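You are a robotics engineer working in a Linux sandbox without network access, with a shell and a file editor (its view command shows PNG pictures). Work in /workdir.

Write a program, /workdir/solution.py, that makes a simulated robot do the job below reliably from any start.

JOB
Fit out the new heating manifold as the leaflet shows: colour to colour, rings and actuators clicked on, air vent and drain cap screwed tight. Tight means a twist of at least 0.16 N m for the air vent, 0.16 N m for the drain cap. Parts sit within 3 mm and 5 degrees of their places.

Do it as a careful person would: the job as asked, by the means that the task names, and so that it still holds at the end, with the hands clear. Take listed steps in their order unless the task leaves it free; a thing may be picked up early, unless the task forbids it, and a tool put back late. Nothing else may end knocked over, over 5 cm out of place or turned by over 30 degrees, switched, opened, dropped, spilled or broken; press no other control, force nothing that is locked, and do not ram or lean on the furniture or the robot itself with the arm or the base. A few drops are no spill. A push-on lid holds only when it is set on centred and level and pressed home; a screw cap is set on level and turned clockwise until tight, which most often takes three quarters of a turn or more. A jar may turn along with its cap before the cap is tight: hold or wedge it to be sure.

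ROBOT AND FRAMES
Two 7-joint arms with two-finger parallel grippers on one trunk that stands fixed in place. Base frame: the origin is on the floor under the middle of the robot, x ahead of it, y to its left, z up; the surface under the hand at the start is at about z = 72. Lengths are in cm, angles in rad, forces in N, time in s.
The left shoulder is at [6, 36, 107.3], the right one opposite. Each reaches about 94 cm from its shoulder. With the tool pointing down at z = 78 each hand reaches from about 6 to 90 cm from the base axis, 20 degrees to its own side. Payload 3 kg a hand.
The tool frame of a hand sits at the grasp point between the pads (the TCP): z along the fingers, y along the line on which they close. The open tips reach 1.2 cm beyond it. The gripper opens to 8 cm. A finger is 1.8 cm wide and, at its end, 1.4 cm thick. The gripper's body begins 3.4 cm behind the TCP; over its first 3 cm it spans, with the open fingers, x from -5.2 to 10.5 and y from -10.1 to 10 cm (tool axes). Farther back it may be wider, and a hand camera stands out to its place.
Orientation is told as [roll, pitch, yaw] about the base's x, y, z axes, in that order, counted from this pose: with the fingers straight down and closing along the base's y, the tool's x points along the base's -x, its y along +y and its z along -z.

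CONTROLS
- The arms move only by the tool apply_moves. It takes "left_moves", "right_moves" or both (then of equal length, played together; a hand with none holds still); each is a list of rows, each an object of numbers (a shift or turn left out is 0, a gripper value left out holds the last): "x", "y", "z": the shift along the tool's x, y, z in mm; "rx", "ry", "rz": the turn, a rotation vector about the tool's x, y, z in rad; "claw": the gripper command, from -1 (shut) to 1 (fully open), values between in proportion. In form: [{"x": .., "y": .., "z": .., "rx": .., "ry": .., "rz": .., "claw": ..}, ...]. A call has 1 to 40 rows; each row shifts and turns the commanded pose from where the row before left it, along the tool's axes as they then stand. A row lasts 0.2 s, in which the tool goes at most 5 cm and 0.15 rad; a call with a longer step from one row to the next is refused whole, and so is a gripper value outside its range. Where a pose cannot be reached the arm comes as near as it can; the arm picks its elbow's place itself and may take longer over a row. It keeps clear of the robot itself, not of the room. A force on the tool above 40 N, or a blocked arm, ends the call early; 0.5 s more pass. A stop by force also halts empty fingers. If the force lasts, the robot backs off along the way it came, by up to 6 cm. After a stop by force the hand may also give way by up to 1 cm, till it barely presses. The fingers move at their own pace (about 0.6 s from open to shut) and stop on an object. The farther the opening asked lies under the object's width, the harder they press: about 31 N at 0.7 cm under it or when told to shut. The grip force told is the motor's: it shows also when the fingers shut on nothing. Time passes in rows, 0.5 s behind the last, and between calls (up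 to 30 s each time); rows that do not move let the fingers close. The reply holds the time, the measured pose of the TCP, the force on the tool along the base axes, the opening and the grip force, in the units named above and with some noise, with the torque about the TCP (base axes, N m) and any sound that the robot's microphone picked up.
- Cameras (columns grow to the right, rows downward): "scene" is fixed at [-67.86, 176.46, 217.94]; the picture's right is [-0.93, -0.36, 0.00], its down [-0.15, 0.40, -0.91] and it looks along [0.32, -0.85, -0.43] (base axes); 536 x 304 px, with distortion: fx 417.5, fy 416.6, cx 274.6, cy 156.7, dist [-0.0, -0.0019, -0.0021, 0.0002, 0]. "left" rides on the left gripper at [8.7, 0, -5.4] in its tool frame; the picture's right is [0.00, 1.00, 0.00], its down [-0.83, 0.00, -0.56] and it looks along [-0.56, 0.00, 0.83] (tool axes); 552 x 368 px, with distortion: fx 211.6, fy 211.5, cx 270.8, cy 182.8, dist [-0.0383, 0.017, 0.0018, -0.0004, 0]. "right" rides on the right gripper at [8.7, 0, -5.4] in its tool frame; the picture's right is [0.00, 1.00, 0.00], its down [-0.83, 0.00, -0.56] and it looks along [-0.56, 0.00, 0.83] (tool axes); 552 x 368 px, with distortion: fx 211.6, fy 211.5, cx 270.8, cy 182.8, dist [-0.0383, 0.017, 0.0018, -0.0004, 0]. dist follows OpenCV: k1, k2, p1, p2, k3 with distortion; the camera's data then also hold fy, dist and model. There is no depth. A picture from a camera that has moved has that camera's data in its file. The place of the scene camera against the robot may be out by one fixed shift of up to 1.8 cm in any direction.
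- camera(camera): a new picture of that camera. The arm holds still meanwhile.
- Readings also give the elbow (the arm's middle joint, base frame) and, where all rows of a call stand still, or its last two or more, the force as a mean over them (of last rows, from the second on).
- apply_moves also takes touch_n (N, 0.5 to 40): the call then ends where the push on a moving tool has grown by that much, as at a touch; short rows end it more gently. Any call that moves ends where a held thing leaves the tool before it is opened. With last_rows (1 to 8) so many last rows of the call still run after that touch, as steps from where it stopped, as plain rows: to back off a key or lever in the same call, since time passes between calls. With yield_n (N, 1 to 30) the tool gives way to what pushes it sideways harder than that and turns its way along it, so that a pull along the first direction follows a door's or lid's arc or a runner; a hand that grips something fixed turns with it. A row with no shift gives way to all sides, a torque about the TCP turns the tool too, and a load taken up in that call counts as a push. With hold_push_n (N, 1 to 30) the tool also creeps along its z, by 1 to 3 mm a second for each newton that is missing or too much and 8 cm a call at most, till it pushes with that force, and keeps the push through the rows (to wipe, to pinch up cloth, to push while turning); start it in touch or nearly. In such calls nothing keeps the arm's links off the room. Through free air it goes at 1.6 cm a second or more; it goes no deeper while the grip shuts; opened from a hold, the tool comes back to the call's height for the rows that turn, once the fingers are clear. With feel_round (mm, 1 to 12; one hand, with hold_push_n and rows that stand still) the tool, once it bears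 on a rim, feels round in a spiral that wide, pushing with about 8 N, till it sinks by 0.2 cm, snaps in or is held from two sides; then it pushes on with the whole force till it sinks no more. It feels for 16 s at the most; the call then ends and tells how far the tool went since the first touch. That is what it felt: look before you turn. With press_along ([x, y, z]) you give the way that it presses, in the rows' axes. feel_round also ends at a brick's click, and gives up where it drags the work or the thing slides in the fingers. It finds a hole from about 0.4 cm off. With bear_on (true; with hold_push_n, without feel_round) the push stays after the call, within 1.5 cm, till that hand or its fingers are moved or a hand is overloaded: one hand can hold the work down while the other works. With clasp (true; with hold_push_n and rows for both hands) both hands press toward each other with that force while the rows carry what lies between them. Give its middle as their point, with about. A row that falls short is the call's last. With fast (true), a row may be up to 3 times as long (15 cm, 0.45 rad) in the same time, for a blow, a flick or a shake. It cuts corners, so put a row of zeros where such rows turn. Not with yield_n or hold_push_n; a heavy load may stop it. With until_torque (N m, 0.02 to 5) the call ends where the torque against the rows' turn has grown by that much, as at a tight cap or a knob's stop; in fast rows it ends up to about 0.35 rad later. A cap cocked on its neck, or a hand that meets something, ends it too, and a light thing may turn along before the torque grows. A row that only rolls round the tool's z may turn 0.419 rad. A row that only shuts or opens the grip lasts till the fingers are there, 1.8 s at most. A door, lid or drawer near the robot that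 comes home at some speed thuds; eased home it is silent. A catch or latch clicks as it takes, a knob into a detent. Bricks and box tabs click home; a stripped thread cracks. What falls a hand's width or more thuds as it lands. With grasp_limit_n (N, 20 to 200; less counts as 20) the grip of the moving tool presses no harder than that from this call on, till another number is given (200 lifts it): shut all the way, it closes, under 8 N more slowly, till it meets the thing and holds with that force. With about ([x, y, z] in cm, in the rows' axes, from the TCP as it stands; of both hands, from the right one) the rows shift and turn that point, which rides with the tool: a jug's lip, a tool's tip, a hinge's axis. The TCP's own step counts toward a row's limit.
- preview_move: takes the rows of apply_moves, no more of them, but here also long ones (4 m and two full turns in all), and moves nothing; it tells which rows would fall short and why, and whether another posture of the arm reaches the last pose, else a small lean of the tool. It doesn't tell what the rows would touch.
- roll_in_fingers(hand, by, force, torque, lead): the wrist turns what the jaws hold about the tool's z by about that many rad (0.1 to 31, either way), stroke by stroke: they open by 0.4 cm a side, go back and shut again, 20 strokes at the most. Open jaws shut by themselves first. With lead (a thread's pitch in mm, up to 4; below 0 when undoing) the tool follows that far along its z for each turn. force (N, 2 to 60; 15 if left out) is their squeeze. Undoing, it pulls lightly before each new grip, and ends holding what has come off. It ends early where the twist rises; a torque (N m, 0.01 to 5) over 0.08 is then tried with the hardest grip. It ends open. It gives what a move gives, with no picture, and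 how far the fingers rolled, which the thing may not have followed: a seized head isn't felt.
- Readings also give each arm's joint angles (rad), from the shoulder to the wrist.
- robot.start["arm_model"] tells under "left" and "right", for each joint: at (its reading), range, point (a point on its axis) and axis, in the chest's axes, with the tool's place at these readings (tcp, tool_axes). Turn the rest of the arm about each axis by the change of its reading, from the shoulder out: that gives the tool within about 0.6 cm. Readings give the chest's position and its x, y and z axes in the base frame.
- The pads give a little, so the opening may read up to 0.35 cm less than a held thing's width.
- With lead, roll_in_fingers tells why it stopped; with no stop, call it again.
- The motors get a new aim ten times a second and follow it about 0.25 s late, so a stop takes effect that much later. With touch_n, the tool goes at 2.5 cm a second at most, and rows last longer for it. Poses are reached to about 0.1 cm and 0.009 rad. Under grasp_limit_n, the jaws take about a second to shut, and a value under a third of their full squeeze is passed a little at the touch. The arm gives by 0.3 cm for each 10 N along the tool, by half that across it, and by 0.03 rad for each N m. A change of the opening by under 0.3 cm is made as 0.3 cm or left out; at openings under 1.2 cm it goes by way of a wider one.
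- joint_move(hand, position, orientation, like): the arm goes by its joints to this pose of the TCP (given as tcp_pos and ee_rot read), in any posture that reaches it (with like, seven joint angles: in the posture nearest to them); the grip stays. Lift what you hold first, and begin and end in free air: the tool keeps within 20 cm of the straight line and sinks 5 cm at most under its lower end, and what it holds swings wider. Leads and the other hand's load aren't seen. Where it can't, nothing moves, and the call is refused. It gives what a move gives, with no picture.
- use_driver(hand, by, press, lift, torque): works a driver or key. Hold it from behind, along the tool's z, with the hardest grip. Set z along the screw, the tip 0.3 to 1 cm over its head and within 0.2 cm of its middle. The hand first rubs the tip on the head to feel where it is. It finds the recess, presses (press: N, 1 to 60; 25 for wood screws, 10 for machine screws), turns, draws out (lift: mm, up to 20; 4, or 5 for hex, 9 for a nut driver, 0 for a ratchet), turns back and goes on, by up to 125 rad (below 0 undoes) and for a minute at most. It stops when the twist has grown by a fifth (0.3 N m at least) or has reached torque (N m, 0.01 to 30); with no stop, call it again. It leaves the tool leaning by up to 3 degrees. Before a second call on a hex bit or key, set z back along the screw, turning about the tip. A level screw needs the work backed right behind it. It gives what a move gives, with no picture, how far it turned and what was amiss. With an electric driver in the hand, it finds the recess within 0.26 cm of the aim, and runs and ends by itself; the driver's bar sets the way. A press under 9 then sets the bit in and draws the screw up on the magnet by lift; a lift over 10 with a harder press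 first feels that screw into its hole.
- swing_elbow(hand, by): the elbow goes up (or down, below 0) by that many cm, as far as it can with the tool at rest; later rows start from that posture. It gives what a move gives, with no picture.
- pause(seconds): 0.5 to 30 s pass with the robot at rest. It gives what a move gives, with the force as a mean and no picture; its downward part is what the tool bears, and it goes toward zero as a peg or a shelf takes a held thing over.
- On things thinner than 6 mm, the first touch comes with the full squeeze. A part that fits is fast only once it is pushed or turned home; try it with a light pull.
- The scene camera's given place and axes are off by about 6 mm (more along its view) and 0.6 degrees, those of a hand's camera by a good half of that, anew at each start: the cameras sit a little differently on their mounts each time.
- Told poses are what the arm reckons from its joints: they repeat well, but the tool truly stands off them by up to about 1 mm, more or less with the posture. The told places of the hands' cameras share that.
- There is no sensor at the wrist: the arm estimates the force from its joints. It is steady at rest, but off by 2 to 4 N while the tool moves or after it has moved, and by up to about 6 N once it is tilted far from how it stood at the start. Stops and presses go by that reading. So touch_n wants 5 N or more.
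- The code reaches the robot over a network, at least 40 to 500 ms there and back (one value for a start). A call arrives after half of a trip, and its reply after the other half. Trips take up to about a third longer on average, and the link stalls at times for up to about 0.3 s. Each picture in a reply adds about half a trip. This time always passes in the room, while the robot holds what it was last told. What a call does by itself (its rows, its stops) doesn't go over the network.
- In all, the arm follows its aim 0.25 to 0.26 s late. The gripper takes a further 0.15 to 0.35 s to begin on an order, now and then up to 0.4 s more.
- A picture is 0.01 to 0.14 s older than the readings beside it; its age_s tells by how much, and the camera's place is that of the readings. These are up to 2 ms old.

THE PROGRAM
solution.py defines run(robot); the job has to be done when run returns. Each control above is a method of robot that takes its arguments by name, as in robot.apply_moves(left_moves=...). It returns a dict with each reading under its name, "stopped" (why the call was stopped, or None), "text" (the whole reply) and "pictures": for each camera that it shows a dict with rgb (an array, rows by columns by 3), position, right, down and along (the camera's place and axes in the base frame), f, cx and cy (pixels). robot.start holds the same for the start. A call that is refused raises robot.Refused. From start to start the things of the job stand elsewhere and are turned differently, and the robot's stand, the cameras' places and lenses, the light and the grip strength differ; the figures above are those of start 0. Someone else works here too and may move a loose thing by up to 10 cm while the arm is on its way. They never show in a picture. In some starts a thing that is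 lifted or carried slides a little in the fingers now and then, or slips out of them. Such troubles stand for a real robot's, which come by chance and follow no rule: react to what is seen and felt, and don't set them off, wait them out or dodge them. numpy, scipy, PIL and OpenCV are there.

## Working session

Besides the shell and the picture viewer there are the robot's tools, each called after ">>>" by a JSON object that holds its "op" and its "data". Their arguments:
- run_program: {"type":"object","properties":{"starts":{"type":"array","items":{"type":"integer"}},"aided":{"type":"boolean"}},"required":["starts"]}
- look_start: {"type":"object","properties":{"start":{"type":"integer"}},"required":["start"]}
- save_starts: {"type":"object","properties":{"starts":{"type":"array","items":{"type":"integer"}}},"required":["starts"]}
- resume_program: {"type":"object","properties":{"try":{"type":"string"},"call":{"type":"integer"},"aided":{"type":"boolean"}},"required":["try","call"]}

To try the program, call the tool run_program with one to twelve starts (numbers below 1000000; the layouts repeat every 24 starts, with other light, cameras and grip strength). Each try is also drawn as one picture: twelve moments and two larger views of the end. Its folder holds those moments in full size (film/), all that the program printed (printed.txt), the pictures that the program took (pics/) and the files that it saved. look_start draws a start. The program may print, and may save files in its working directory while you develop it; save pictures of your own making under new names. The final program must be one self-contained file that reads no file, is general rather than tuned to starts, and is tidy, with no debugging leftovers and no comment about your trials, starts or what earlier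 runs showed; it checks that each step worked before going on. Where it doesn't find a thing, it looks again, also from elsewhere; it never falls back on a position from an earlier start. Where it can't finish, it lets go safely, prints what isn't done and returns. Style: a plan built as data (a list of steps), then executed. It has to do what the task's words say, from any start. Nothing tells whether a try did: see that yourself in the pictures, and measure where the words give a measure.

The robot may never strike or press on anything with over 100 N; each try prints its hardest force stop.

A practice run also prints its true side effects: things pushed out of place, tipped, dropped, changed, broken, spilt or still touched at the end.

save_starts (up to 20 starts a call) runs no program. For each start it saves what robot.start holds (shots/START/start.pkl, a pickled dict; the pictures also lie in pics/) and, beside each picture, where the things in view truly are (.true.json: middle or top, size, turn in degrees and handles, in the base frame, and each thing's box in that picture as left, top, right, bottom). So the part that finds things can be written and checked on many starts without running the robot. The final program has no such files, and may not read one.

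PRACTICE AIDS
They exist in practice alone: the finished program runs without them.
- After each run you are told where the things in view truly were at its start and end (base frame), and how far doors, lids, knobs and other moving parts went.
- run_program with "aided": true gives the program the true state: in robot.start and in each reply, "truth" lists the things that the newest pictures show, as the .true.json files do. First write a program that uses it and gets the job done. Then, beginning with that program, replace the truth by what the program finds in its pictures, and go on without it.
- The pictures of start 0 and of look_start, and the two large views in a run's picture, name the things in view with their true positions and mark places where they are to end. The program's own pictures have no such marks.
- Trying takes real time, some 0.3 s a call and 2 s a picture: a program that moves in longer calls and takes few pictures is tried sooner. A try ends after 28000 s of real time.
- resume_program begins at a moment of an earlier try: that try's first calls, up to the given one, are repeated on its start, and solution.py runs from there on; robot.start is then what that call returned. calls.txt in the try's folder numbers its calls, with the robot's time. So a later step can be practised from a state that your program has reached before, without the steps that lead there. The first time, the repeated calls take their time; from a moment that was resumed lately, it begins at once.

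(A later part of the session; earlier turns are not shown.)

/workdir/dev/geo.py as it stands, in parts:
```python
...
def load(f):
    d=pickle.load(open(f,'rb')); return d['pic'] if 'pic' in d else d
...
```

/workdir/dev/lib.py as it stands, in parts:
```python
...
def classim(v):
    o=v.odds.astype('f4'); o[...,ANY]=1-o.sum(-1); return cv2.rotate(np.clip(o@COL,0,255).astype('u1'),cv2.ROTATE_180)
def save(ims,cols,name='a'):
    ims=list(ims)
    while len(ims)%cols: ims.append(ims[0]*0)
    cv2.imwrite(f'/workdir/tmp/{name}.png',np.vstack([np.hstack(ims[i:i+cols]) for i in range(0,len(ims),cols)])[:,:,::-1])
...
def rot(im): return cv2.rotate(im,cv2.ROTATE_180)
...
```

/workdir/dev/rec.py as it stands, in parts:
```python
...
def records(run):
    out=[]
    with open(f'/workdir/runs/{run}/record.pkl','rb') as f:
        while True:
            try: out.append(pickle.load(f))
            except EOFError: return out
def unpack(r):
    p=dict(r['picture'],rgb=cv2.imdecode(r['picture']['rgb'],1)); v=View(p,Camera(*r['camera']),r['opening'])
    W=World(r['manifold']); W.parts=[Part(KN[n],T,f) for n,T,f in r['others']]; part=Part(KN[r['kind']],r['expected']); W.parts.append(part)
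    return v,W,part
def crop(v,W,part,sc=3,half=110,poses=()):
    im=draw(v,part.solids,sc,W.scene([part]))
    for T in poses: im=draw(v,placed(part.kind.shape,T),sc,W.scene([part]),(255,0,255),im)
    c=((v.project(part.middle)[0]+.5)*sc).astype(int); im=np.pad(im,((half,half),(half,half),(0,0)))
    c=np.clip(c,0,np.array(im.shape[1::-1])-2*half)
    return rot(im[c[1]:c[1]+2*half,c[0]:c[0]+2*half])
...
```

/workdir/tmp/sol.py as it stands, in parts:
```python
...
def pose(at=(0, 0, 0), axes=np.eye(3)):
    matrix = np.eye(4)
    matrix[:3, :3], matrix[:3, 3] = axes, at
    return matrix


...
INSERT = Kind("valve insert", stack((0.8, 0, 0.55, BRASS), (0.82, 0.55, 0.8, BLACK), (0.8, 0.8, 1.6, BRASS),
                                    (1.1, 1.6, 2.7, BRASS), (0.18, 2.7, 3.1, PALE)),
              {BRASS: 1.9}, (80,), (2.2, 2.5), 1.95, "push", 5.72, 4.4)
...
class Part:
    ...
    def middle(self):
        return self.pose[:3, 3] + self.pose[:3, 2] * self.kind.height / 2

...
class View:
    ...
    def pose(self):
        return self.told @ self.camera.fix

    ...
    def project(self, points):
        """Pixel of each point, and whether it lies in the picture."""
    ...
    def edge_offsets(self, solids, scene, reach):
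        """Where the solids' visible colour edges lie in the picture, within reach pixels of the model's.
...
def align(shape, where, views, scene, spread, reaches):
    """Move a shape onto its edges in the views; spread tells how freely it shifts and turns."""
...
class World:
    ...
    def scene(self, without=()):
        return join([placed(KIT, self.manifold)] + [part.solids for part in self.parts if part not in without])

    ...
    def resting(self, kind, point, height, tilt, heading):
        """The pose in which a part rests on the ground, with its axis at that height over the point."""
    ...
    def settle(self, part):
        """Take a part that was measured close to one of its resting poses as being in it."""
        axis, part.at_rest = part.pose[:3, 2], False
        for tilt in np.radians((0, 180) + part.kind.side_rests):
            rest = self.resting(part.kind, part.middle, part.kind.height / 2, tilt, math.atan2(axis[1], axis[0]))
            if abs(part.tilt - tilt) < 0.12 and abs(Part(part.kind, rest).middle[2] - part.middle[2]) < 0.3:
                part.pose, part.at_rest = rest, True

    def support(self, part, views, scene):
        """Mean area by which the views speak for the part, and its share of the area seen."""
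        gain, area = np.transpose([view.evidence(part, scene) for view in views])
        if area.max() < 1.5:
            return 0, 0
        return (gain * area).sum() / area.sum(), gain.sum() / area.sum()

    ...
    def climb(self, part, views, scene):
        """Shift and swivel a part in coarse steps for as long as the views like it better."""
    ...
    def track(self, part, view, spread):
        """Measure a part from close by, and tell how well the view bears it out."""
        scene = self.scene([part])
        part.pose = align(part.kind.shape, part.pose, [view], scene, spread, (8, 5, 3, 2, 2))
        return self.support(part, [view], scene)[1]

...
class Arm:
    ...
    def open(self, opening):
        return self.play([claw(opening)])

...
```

View /workdir/tmp/a.png

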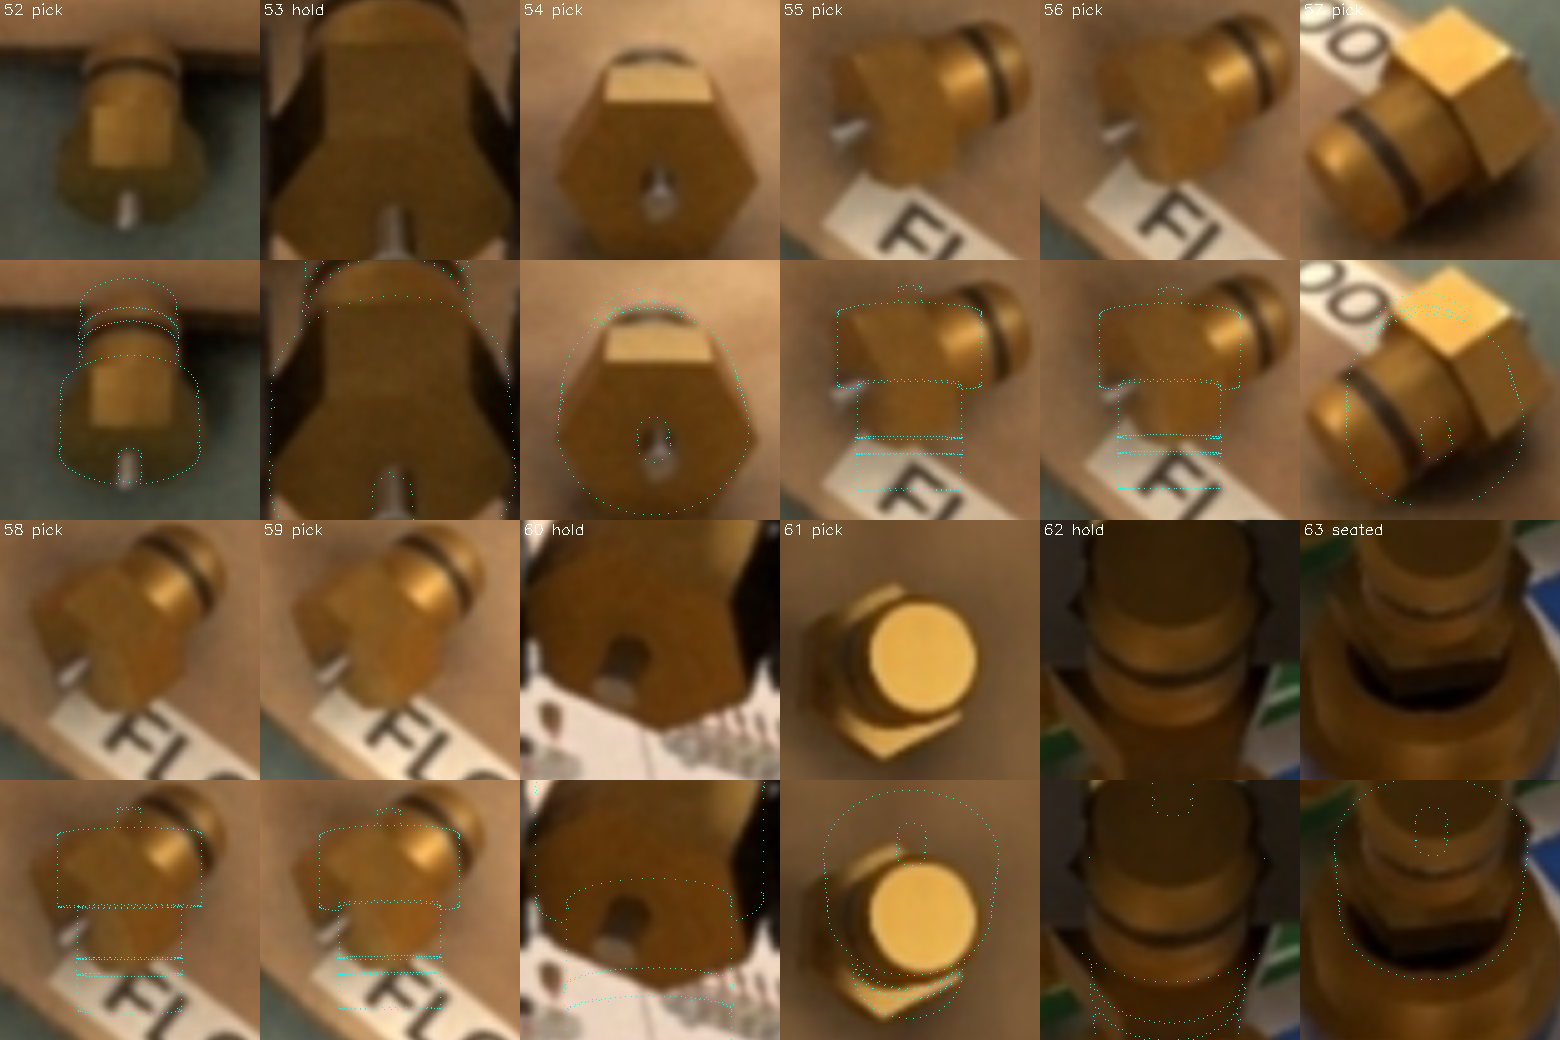

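```bash
cd /workdir; export OMP_NUM_THREADS=1; cat > dev/t12.py <<'E'
from rec import *
def quality(v,part,scene):
    f=v.edge_offsets(part.solids,scene,3)
    return (f[:,7]*np.exp(-0.5*(f[:,6]/1.2)**2)).sum()/max(len(f),1)
run='019_start28'; R=records(run); ims=[]
for n in (52,54,55,57,59,61):
    v,W,p=unpack(R[n]); scene=W.scene([p]); k=p.kind; t=time.time(); res=[]
    q=Part(k,p.pose); W.parts[-1]=q; sh=W.track(q,v,(0.3,0.3,0.01,0.003,0.003,0.15)); print(n,'tracked',np.round(W.support(q,[v],scene),2),round(quality(v,q,scene),2))
    for tilt in (0,180)+k.side_rests:
        for h in np.arange(0,2*np.pi,np.pi/6 if tilt%180 else 7):
            q=Part(k,W.resting(k,p.middle,k.height/2,np.radians(tilt),h)); q=W.climb(q,[v],scene)
            q.pose=align(k.shape,q.pose,[v],scene,(0.5,0.5,0.05,0.02,0.02,0.3),(8,5,3,2))
            res.append((*W.support(q,[v],scene),quality(v,q,scene),tilt,q))
    res.sort(key=lambda r:-r[0])
    for r in res[:6]: print('   ',np.round(r[:4],2),r[4].middle.round(2),r[4].pose[:3,2].round(2))
    ims.append(np.vstack([crop(v,W,res[0][4],5,130),crop(v,W,max(res,key=lambda r:r[2])[4],5,130), classim(v)[:260,146:406]])); print(time.time()-t)
save(ims,6)
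E
python dev/t12.py
```

```text
52 tracked [3.17 0.53] 0.55
    [ 3.19  0.53  0.54 80.  ] [90.61 26.42 73.11] [ 0.98 -0.01  0.17]
    [ 3.18  0.53  0.55 80.  ] [90.62 26.42 73.11] [ 0.98 -0.01  0.17]
    [ 3.18  0.53  0.54 80.  ] [90.61 26.42 73.11] [ 0.98 -0.01  0.17]
    [ 3.18  0.53  0.55 80.  ] [90.61 26.42 73.11] [ 0.98 -0.02  0.17]
    [ 3.16  0.54  0.56 80.  ] [90.61 26.42 73.11] [ 0.98 -0.04  0.17]
    [ 3.16  0.53  0.55 80.  ] [90.61 26.42 73.11] [ 0.98 -0.04  0.17]
0.47603464126586914
54 tracked [2.7  0.51] 0.52
    [ 2.87  0.54  0.52 80.  ] [64.51  6.11 74.  ] [-0.89  0.43  0.18]
    [ 2.87  0.54  0.53 80.  ] [64.51  6.11 74.01] [-0.89  0.43  0.18]
    [ 2.76  0.52  0.52 80.  ] [64.51  6.12 74.01] [-0.89  0.43  0.18]
    [ 2.75  0.53  0.51 80.  ] [64.42  6.1  74.02] [-0.86  0.48  0.18]
    [ 2.55  0.49  0.54 80.  ] [64.44  6.13 74.02] [-0.88  0.44  0.18]
    [ 2.49  0.48  0.54 80.  ] [64.44  6.12 74.02] [-0.87  0.45  0.18]
0.5708703994750977
55 tracked [2.56 0.48] 0.27
    [ 3.69  0.62  0.5  80.  ] [63.29  6.12 74.01] [-0.9   0.41  0.17]
    [ 3.67  0.63  0.49 80.  ] [63.29  6.14 74.01] [-0.89  0.41  0.17]
    [ 3.66  0.62  0.5  80.  ] [63.28  6.14 74.01] [-0.89  0.42  0.17]
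    [ 3.66  0.62  0.51 80.  ] [63.28  6.14 74.01] [-0.89  0.42  0.17]
    [ 3.52  0.6   0.51 80.  ] [63.28  6.15 74.  ] [-0.89  0.43  0.17]
    [ 2.53  0.46  0.3  80.  ] [62.58  6.03 74.02] [0.78 0.61 0.17]
0.5044050216674805
57 tracked [2.69 0.52] 0.26
    [ 3.84  0.66  0.64 80.  ] [62.87  6.29 73.99] [-0.98  0.09  0.18]
    [ 3.83  0.66  0.64 80.  ] [62.87  6.29 73.99] [-0.98  0.09  0.18]
    [ 3.82  0.65  0.64 80.  ] [62.86  6.29 73.99] [-0.98  0.1   0.18]
    [ 3.81  0.65  0.64 80.  ] [62.87  6.29 73.99] [-0.98  0.1   0.18]
    [ 3.07  0.54  0.25 80.  ] [62.72  6.36 74.02] [0.85 0.49 0.18]
    [ 3.    0.54  0.25 80.  ] [62.72  6.35 74.02] [0.85 0.5  0.17]
0.4311668872833252
59 tracked [2.49 0.46] 0.28
    [ 3.6   0.62  0.5  80.  ] [62.8   6.25 74.01] [-0.98  0.05  0.17]
    [ 3.59  0.62  0.49 80.  ] [62.8   6.26 74.01] [-0.98  0.05  0.17]
    [ 3.56  0.62  0.48 80.  ] [62.77  6.25 74.01] [-0.98  0.03  0.17]
    [ 3.56  0.62  0.48 80.  ] [62.77  6.25 74.01] [-0.98  0.04  0.17]
    [ 3.5  0.6  0.5 80. ] [62.79  6.25 74.01] [-0.98  0.05  0.17]
    [ 2.74  0.5   0.27 80.  ] [62.14  6.02 74.01] [0.77 0.62 0.18]
0.43437719345092773
61 tracked [1.46 0.26] 0.2
    [ 2.65  0.45  0.25 80.  ] [63.31 12.17 74.01] [-0.75 -0.64  0.17]
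    [ 2.63  0.45  0.25 80.  ] [63.32 12.18 74.  ] [-0.77 -0.62  0.17]
    [ 2.63  0.45  0.24 80.  ] [63.32 12.18 74.  ] [-0.76 -0.63  0.17]
    [ 2.37  0.4   0.23 80.  ] [63.29 12.1  74.01] [-0.83 -0.54  0.17]
    [ 2.37  0.4   0.23 80.  ] [63.29 12.1  74.01] [-0.83 -0.54  0.17]
    [ 2.34  0.4   0.23 80.  ] [63.3  12.11 74.01] [-0.83 -0.54  0.17]
0.5208804607391357
```

View /workdir/tmp/a.png

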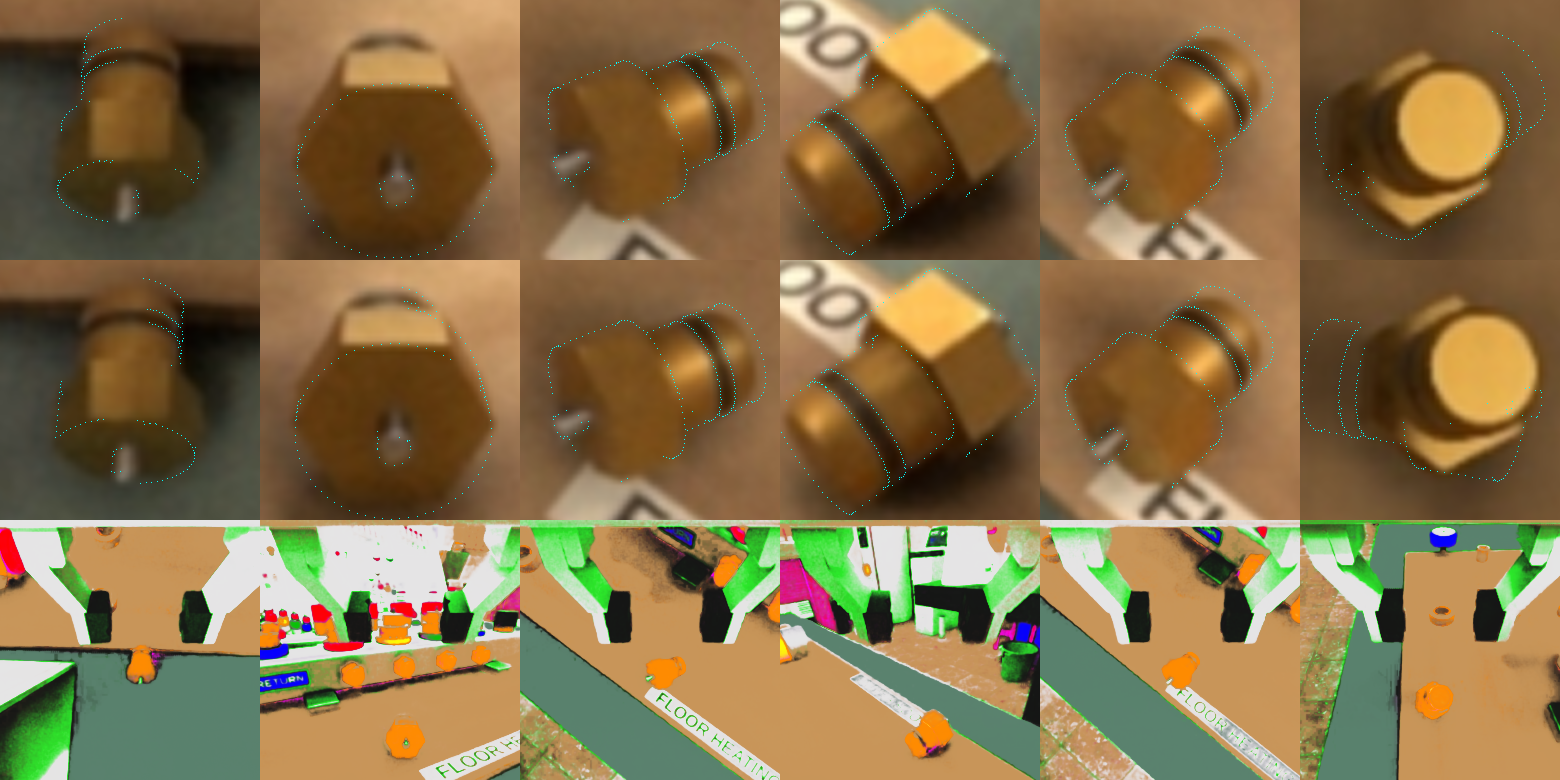

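```bash
cd /workdir; export OMP_NUM_THREADS=1; cat > dev/t13.py <<'E'
from rec import *
def quality(v,part,scene):
    f=v.edge_offsets(part.solids,scene,3)
    return (f[:,7]*np.exp(-0.5*(f[:,6]/1.2)**2)).sum()/max(len(f),1)
INSERT.side_rests=(154,80)
out=[]
for run in sys.argv[2:]:
  for n,r in enumerate(records(run)):
    if r['what']!='pick': continue
    v,W,p=unpack(r); scene=W.scene([p]); k=p.kind; res=[]
    W.settle(p); e=p.pose
    W.track(p,v,(0.3,0.3,0.01,0.003,0.003,0.15) if p.at_rest else (0.3,0.3,.15,.15,.15,.15)); base=(*W.support(p,[v],scene),quality(v,p,scene))
    for tilt in (0,180)+k.side_rests:
        for h in np.arange(0,2*np.pi,np.pi/6 if tilt%180 else 7):
            q=Part(k,W.resting(k,p.middle,k.height/2,np.radians(tilt),h)); q=W.climb(q,[v],scene)
            q.pose=align(k.shape,q.pose,[v],scene,(0.5,0.5,0.05,0.02,0.02,0.3),(8,5,3,2))
            res.append((*W.support(q,[v],scene),quality(v,q,scene),np.degrees(np.arccos(np.clip(q.pose[:3,2]@p.pose[:3,2],-1,1))),np.degrees(q.tilt),np.linalg.norm(q.middle-p.middle)))
    out.append((run,n,k.name,np.degrees(p.tilt),base,np.array(res)))
pickle.dump(out,open(f'/workdir/tmp/hyp{sys.argv[1]}.pkl','wb'))
E
(python dev/t13.py 0 017_start0 017_start7 017_start25 019_start27 019_start28 015_start12 015_start4 &  python dev/t13.py 1 019_start29 019_start30 019_start32 019_start35 015_start16 015_start9 015_start7 ; wait) 2>&1 | tail
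cat > dev/t14.py <<'E'
import pickle,numpy as np
O=sum([pickle.load(open(f'/workdir/tmp/hyp{i}.pkl','rb')) for i in (0,1)],[])
for k in sorted({o[2] for o in O}):
    B=np.array([o[4] for o in O if o[2]==k]); print(k,len(B),'gain',np.percentile(B[:,0],[0,10,50]).round(2),'share',np.percentile(B[:,1],[0,10,50]).round(2),'quality',np.percentile(B[:,2],[0,10,50]).round(2))
for run,n,k,tilt,b,R in O:
    ang=R[:,3] if k not in('drain cap','locking ring') else np.minimum(R[:,3],180-R[:,3])
    A=R[ang>20]
    if not len(A): continue
    i=np.argmax(A[:,0]*A[:,2]); ratio=A[i,0]*A[i,2]/max(b[0]*b[2],1e-3)
    if ratio>0.85 or b[2]<0.33: print(run,n,k,round(tilt),np.round(b,2),'ratio',round(ratio,2),A[i].round(2))
E
python dev/t14.py
```

```text
air vent 45 gain [ 6.84 10.81 11.13] share [0.62 0.86 0.9 ] quality [0.44 0.56 0.63]
blue actuator 10 gain [14.2  16.52 17.8 ] share [0.69 0.81 0.88] quality [0.72 0.79 0.86]
blue thermometer 8 gain [8.45 8.48 8.75] share [0.71 0.71 0.75] quality [0.58 0.59 0.6 ]
drain cap 18 gain [5.4  5.73 6.17] share [0.7  0.75 0.81] quality [0.72 0.73 0.88]
flow meter 80 gain [1.69 2.24 4.09] share [0.23 0.33 0.56] quality [0.49 0.59 0.64]
green actuator 16 gain [10.73 12.83 16.65] share [0.52 0.7  0.82] quality [0.59 0.7  0.82]
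locking ring 67 gain [-7.09  5.67  6.17] share [-0.87  0.72  0.77] quality [0.06 0.79 0.88]
red actuator 12 gain [12.25 14.78 17.71] share [0.57 0.7  0.89] quality [0.65 0.77 0.84]
red thermometer 10 gain [4.31 4.65 8.59] share [0.58 0.69 0.79] quality [0.59 0.61 0.66]
valve insert 63 gain [-5.23  2.63  3.51] share [-0.9   0.46  0.61] quality [0.04 0.31 0.51]
yellow actuator 16 gain [13.28 14.7  17.38] share [0.66 0.73 0.86] quality [0.73 0.76 0.84]
017_start0 44 locking ring 0 [-7.09 -0.87  0.06] ratio -313.97 [-2.26 -0.4   0.14 89.56 89.56  2.21]
017_start0 52 valve insert 0 [3.42 0.61 0.58] ratio 0.89 [  2.99   0.66   0.59 153.9  153.91   0.49]
017_start0 55 valve insert 0 [2.61 0.44 0.51] ratio 0.86 [  2.45   0.51   0.47 153.9  153.9    0.47]
017_start0 61 valve insert 80 [3.86 0.65 0.51] ratio 0.91 [  2.93   0.74   0.6  124.75 153.87   0.8 ]
019_start28 40 valve insert 0 [3.91 0.71 0.53] ratio 0.91 [  3.29   0.76   0.56 154.25 154.26   0.43]
019_start28 55 valve insert 76 [2.7  0.49 0.27] ratio 2.55 [  3.57   0.61   0.52 110.25  80.     0.62]
019_start28 56 valve insert 75 [2.34 0.44 0.3 ] ratio 2.81 [  3.58   0.61   0.55 112.88  80.06   0.69]
019_start28 57 valve insert 77 [2.81 0.51 0.24] ratio 3.7 [  3.84   0.66   0.64 132.5   79.66   0.61]
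019_start28 58 valve insert 78 [2.81 0.51 0.25] ratio 2.51 [  3.35   0.58   0.54 129.71  79.95   0.64]
019_start28 59 valve insert 78 [2.72 0.51 0.25] ratio 2.58 [  3.56   0.61   0.5  126.34  80.06   0.74]
019_start28 61 valve insert 0 [1.57 0.28 0.21] ratio 5.14 [  2.99   0.71   0.57 153.41 153.41   0.25]
015_start12 34 valve insert 0 [3.12 0.55 0.46] ratio 0.93 [  2.58   0.61   0.52 154.31 154.31   0.23]
015_start12 37 valve insert 0 [3.09 0.55 0.49] ratio 0.97 [  2.62   0.6    0.56 154.37 154.36   0.29]
015_start12 45 valve insert 0 [3.78 0.67 0.54] ratio 1.09 [  3.28   0.76   0.69 154.41 154.41   0.32]
019_start29 35 valve insert 0 [3.81 0.67 0.51] ratio 0.85 [  3.15   0.72   0.53 154.35 154.35   0.3 ]
019_start29 38 valve insert 0 [3.86 0.68 0.52] ratio 0.99 [  3.25   0.74   0.61 154.36 154.37   0.36]
019_start29 49 valve insert 0 [3.49 0.61 0.48] ratio 1.04 [  3.31   0.75   0.53 154.05 154.05   0.41]
019_start30 42 valve insert 0 [3.96 0.7  0.48] ratio 0.91 [  3.26   0.74   0.54 154.4  154.41   0.36]
015_start16 52 valve insert 85 [3.32 0.57 0.43] ratio 1.38 [  3.08   0.71   0.64 118.31 154.16   0.97]
015_start16 55 valve insert 0 [3.5  0.61 0.54] ratio 0.98 [  3.41   0.76   0.55 154.2  154.2    0.25]
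015_start9 36 valve insert 0 [-5.23 -0.9   0.04] ratio -11.5 [-5.27 -0.98  0.   80.   80.    0.86]
015_start9 45 valve insert 0 [4.09 0.74 0.51] ratio 0.91 [  3.07   0.74   0.61 154.49 154.49   0.33]
015_start9 48 valve insert 0 [3.36 0.58 0.52] ratio 1.09 [  3.26   0.71   0.58 154.36 154.36   0.36]
```

```bash
cd /workdir; export OMP_NUM_THREADS=1; cat > dev/t15.py <<'E'
from rec import *
def quality(v,part,scene):
    f=v.edge_offsets(part.solids,scene,3)
    return (f[:,7]*np.exp(-0.5*(f[:,6]/1.2)**2)).sum()/max(len(f),1)
ims=[]
for run in ('017_start7','019_start27','019_start29','019_start30','015_start9','015_start16'):
  R=[r for r in records(run) if r['what']=='seated' and r['kind']=='valve insert']
  for r in R[:3]:
    v,W,p=unpack(r); scene=W.scene([p])
    q=Part(INSERT,pose((0,-5,0))@p.pose)
    print(run,np.round(W.support(p,[v],scene),2),round(quality(v,p,scene),2),'empty',np.round(W.support(q,[v],scene),2),round(quality(v,q,scene),2))
  c=v.project((p.middle+q.middle)/2)[0].astype(int); sl=np.s_[max(c[1]-50,0):c[1]+50,max(c[0]-70,0):c[0]+70]
  f=lambda im: cv2.resize(rot(im[sl]),(490,350),interpolation=cv2.INTER_CUBIC)
  ims+=[np.vstack([f(v.rgb.clip(0,255).astype('u1')),f(rot(classim(v)))])]
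save(ims,3)
E
python dev/t15.py; grep -h -B8 seated runs/01[79]*/log.txt | grep ">>\|seated" | awk '/>>/{k=$2" "$3} /seated/{print k,$2,$4}' | sort | awk '{k=$1" "$2; a[k]=a[k]" "$3} END{for(k in a) print k,a[k]}' | cut -c1-220
```

```text
017_start7 [0.54 0.12] 0.42 empty [-0.68 -0.16] 0.1
017_start7 [0.59 0.13] 0.56 empty [-0.8 -0.2] 0.13
017_start7 [0.9  0.22] 0.37 empty [-1.26 -0.39] 0.08
019_start27 [0.41 0.09] 0.33 empty [-0.71 -0.28] 0.12
019_start27 [0.63 0.13] 0.49 empty [-0.6  -0.14] 0.08
019_start27 [0.57 0.12] 0.51 empty [-0.98 -0.23] 0.24
019_start29 [0.48 0.1 ] 0.45 empty [-0.67 -0.16] 0.08
019_start29 [0.66 0.14] 0.48 empty [-0.61 -0.14] 0.07
019_start29 [0.99 0.24] 0.3 empty [-0.89 -0.31] 0.19
019_start30 [0.73 0.16] 0.42 empty [-0.61 -0.34] 0.18
019_start30 [0.56 0.12] 0.43 empty [-0.58 -0.13] 0.06
019_start30 [0.73 0.18] 0.32 empty [-1.03 -0.34] 0.08
015_start9 [0.42 0.09] 0.49 empty [-0.68 -0.16] 0.08
015_start9 [0.47 0.1 ] 0.41 empty [-0.54 -0.13] 0.05
015_start9 [0.44 0.1 ] 0.56 empty [-0.92 -0.22] 0.22
015_start16 [0.54 0.11] 0.39 empty [-0.64 -0.16] 0.09
015_start16 [0.48 0.11] 0.52 empty [-0.77 -0.2 ] 0.1
015_start16 [0.63 0.15] 0.44 empty [-0.71 -0.47] 0.07
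yellow actuator  0.56 0.6 0.78
red actuator  0.35 0.64 0.66 0.77 0.86 0.88 0.92
0.78 -0.03  
green actuator  0.67 0.69 0.73 0.75 0.82 0.82
red thermometer  0.5 0.57 0.66 0.72 0.75
valve insert  0.09 0.1 0.1 0.11 0.11 0.12 0.12 0.13 0.13 0.13 0.14 0.14 0.14 0.14 0.15 0.15 0.16 0.16 0.19 0.2 0.2 0.21 0.24 0.28 0.64 0.85
locking ring  0.48 0.75 0.76 0.76 0.77 0.77 0.78 0.79 0.8 0.8 0.81 0.81 0.81 0.81 0.81 0.84 0.85 0.85 0.85 0.85 0.85 0.86 0.86 0.87 0.87 0.88 0.88 0.88 0.88 0.89 0.89 0.89 0.89 0.89
blue thermometer  0.26 0.44 0.46 0.48 0.48 0.5 0.56 0.56 0.68 0.71 0.73 0.76 0.86 0.86 0.89 0.9
0.51 0.06  
blue actuator  0.71 0.84 0.84 0.85
flow meter  0.2 0.21 0.25 0.27 0.27 0.32 0.32 0.33 0.33 0.33 0.34 0.34 0.35 0.35 0.35 0.35 0.36 0.36 0.37 0.38 0.39 0.42 0.44 0.48 0.5 0.52 0.54 0.56 0.56 0.59 0.61
0.77 -0.03  
0.76 -0.05  
0.75 -0.03  
```

View /workdir/tmp/a.png

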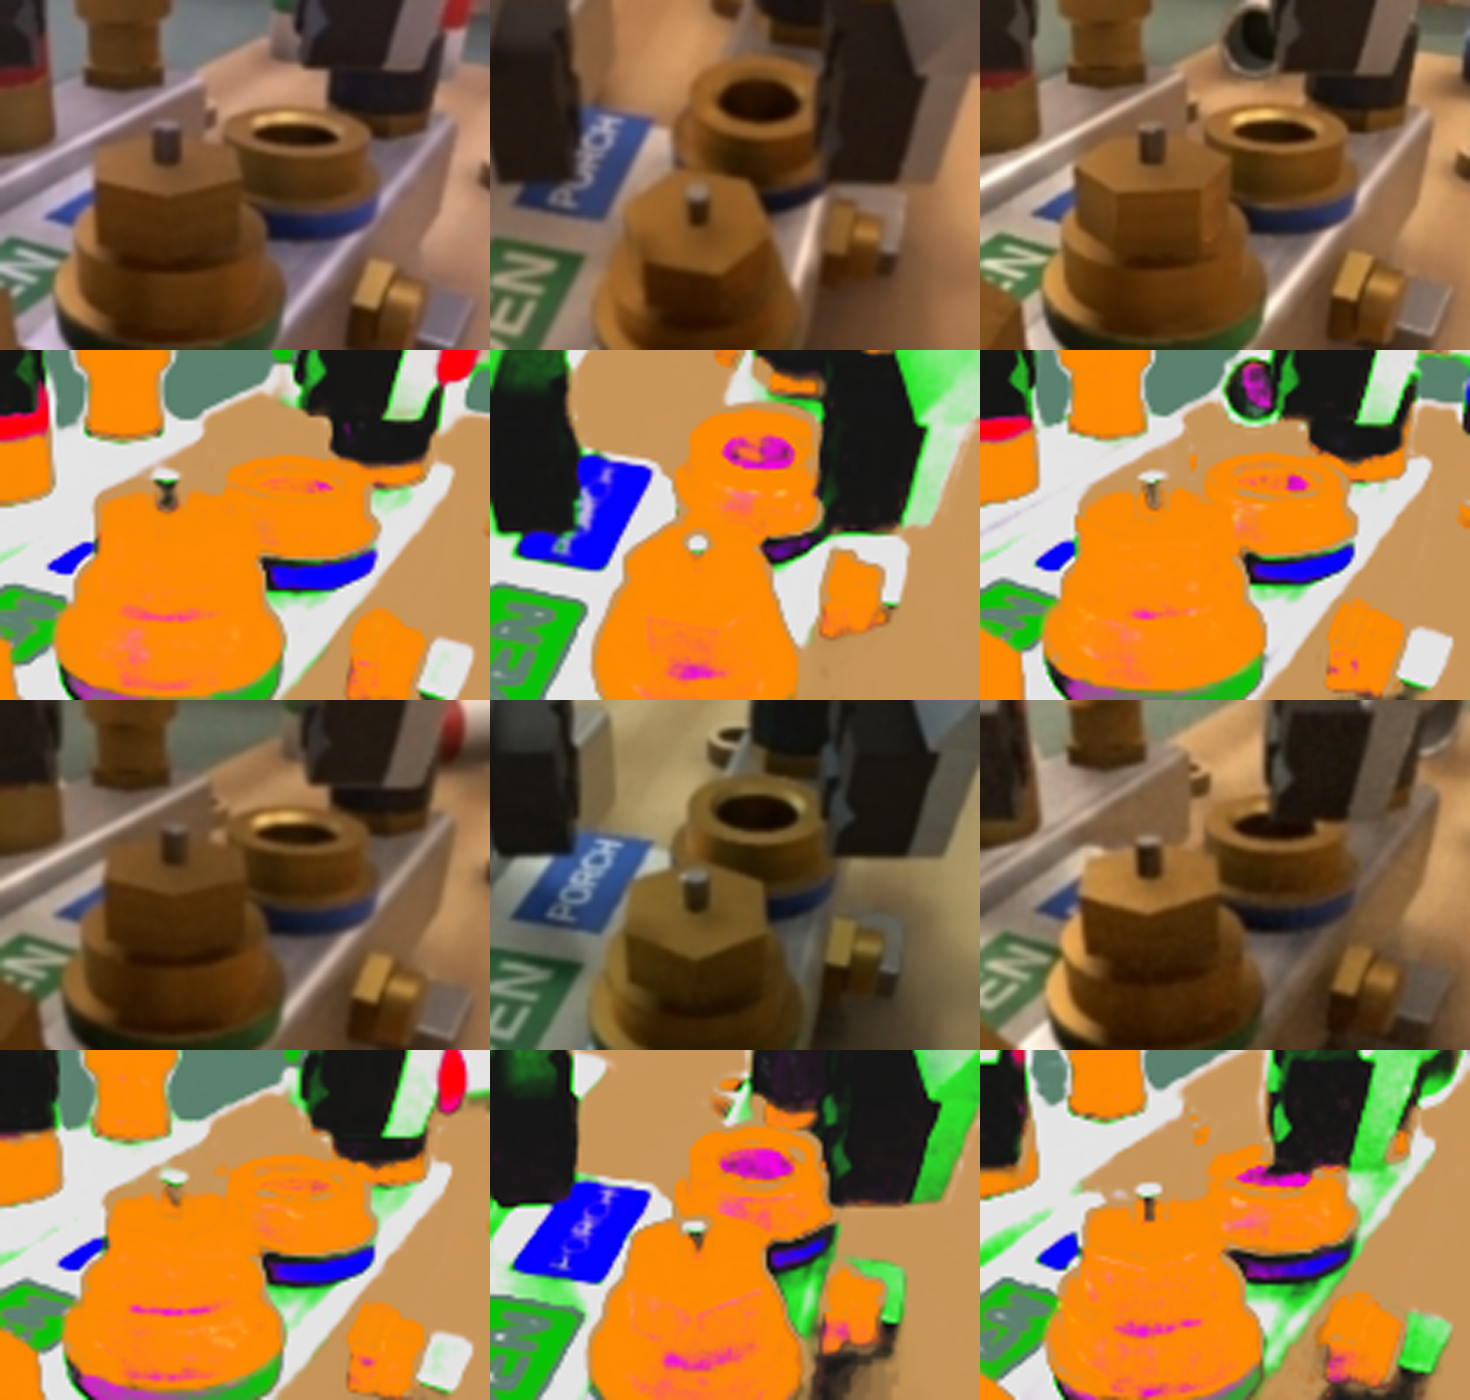

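```bash
cd /workdir; export OMP_NUM_THREADS=1; cat > dev/t16.py <<'E'
from rec import *
ims=[]
def raw(v,p,sc=5,h=150):
    im=cv2.resize(v.rgb.clip(0,255).astype('u1'),None,fx=sc,fy=sc,interpolation=cv2.INTER_CUBIC)
    c=((v.project(p.middle)[0]+.5)*sc).astype(int); im=np.pad(im,((h,h),(h,h),(0,0))); c=np.clip(c,0,np.array(im.shape[1::-1])-2*h)
    im=rot(im[c[1]:c[1]+2*h,c[0]:c[0]+2*h]); return (255*(im/255.)**0.7).astype('u1')
for kind,whats in (('locking ring',('pick','pick','hold','seated')),('drain cap',('pick','hold'))):
  for j,w in enumerate(whats):
    for run in ('017_start7','019_start27','019_start29','019_start30','019_start32'):
        R=[r for r in records(run) if r['what']==w and r['kind']==kind]
        v,W,p=unpack(R[min(j*3,len(R)-1)]); ims.append(raw(v,p,4 if w=='hold' else 6))
save(ims[:20],5); save(ims[20:],5,'b')
E
python dev/t16.py
```

```text
(no output)
```

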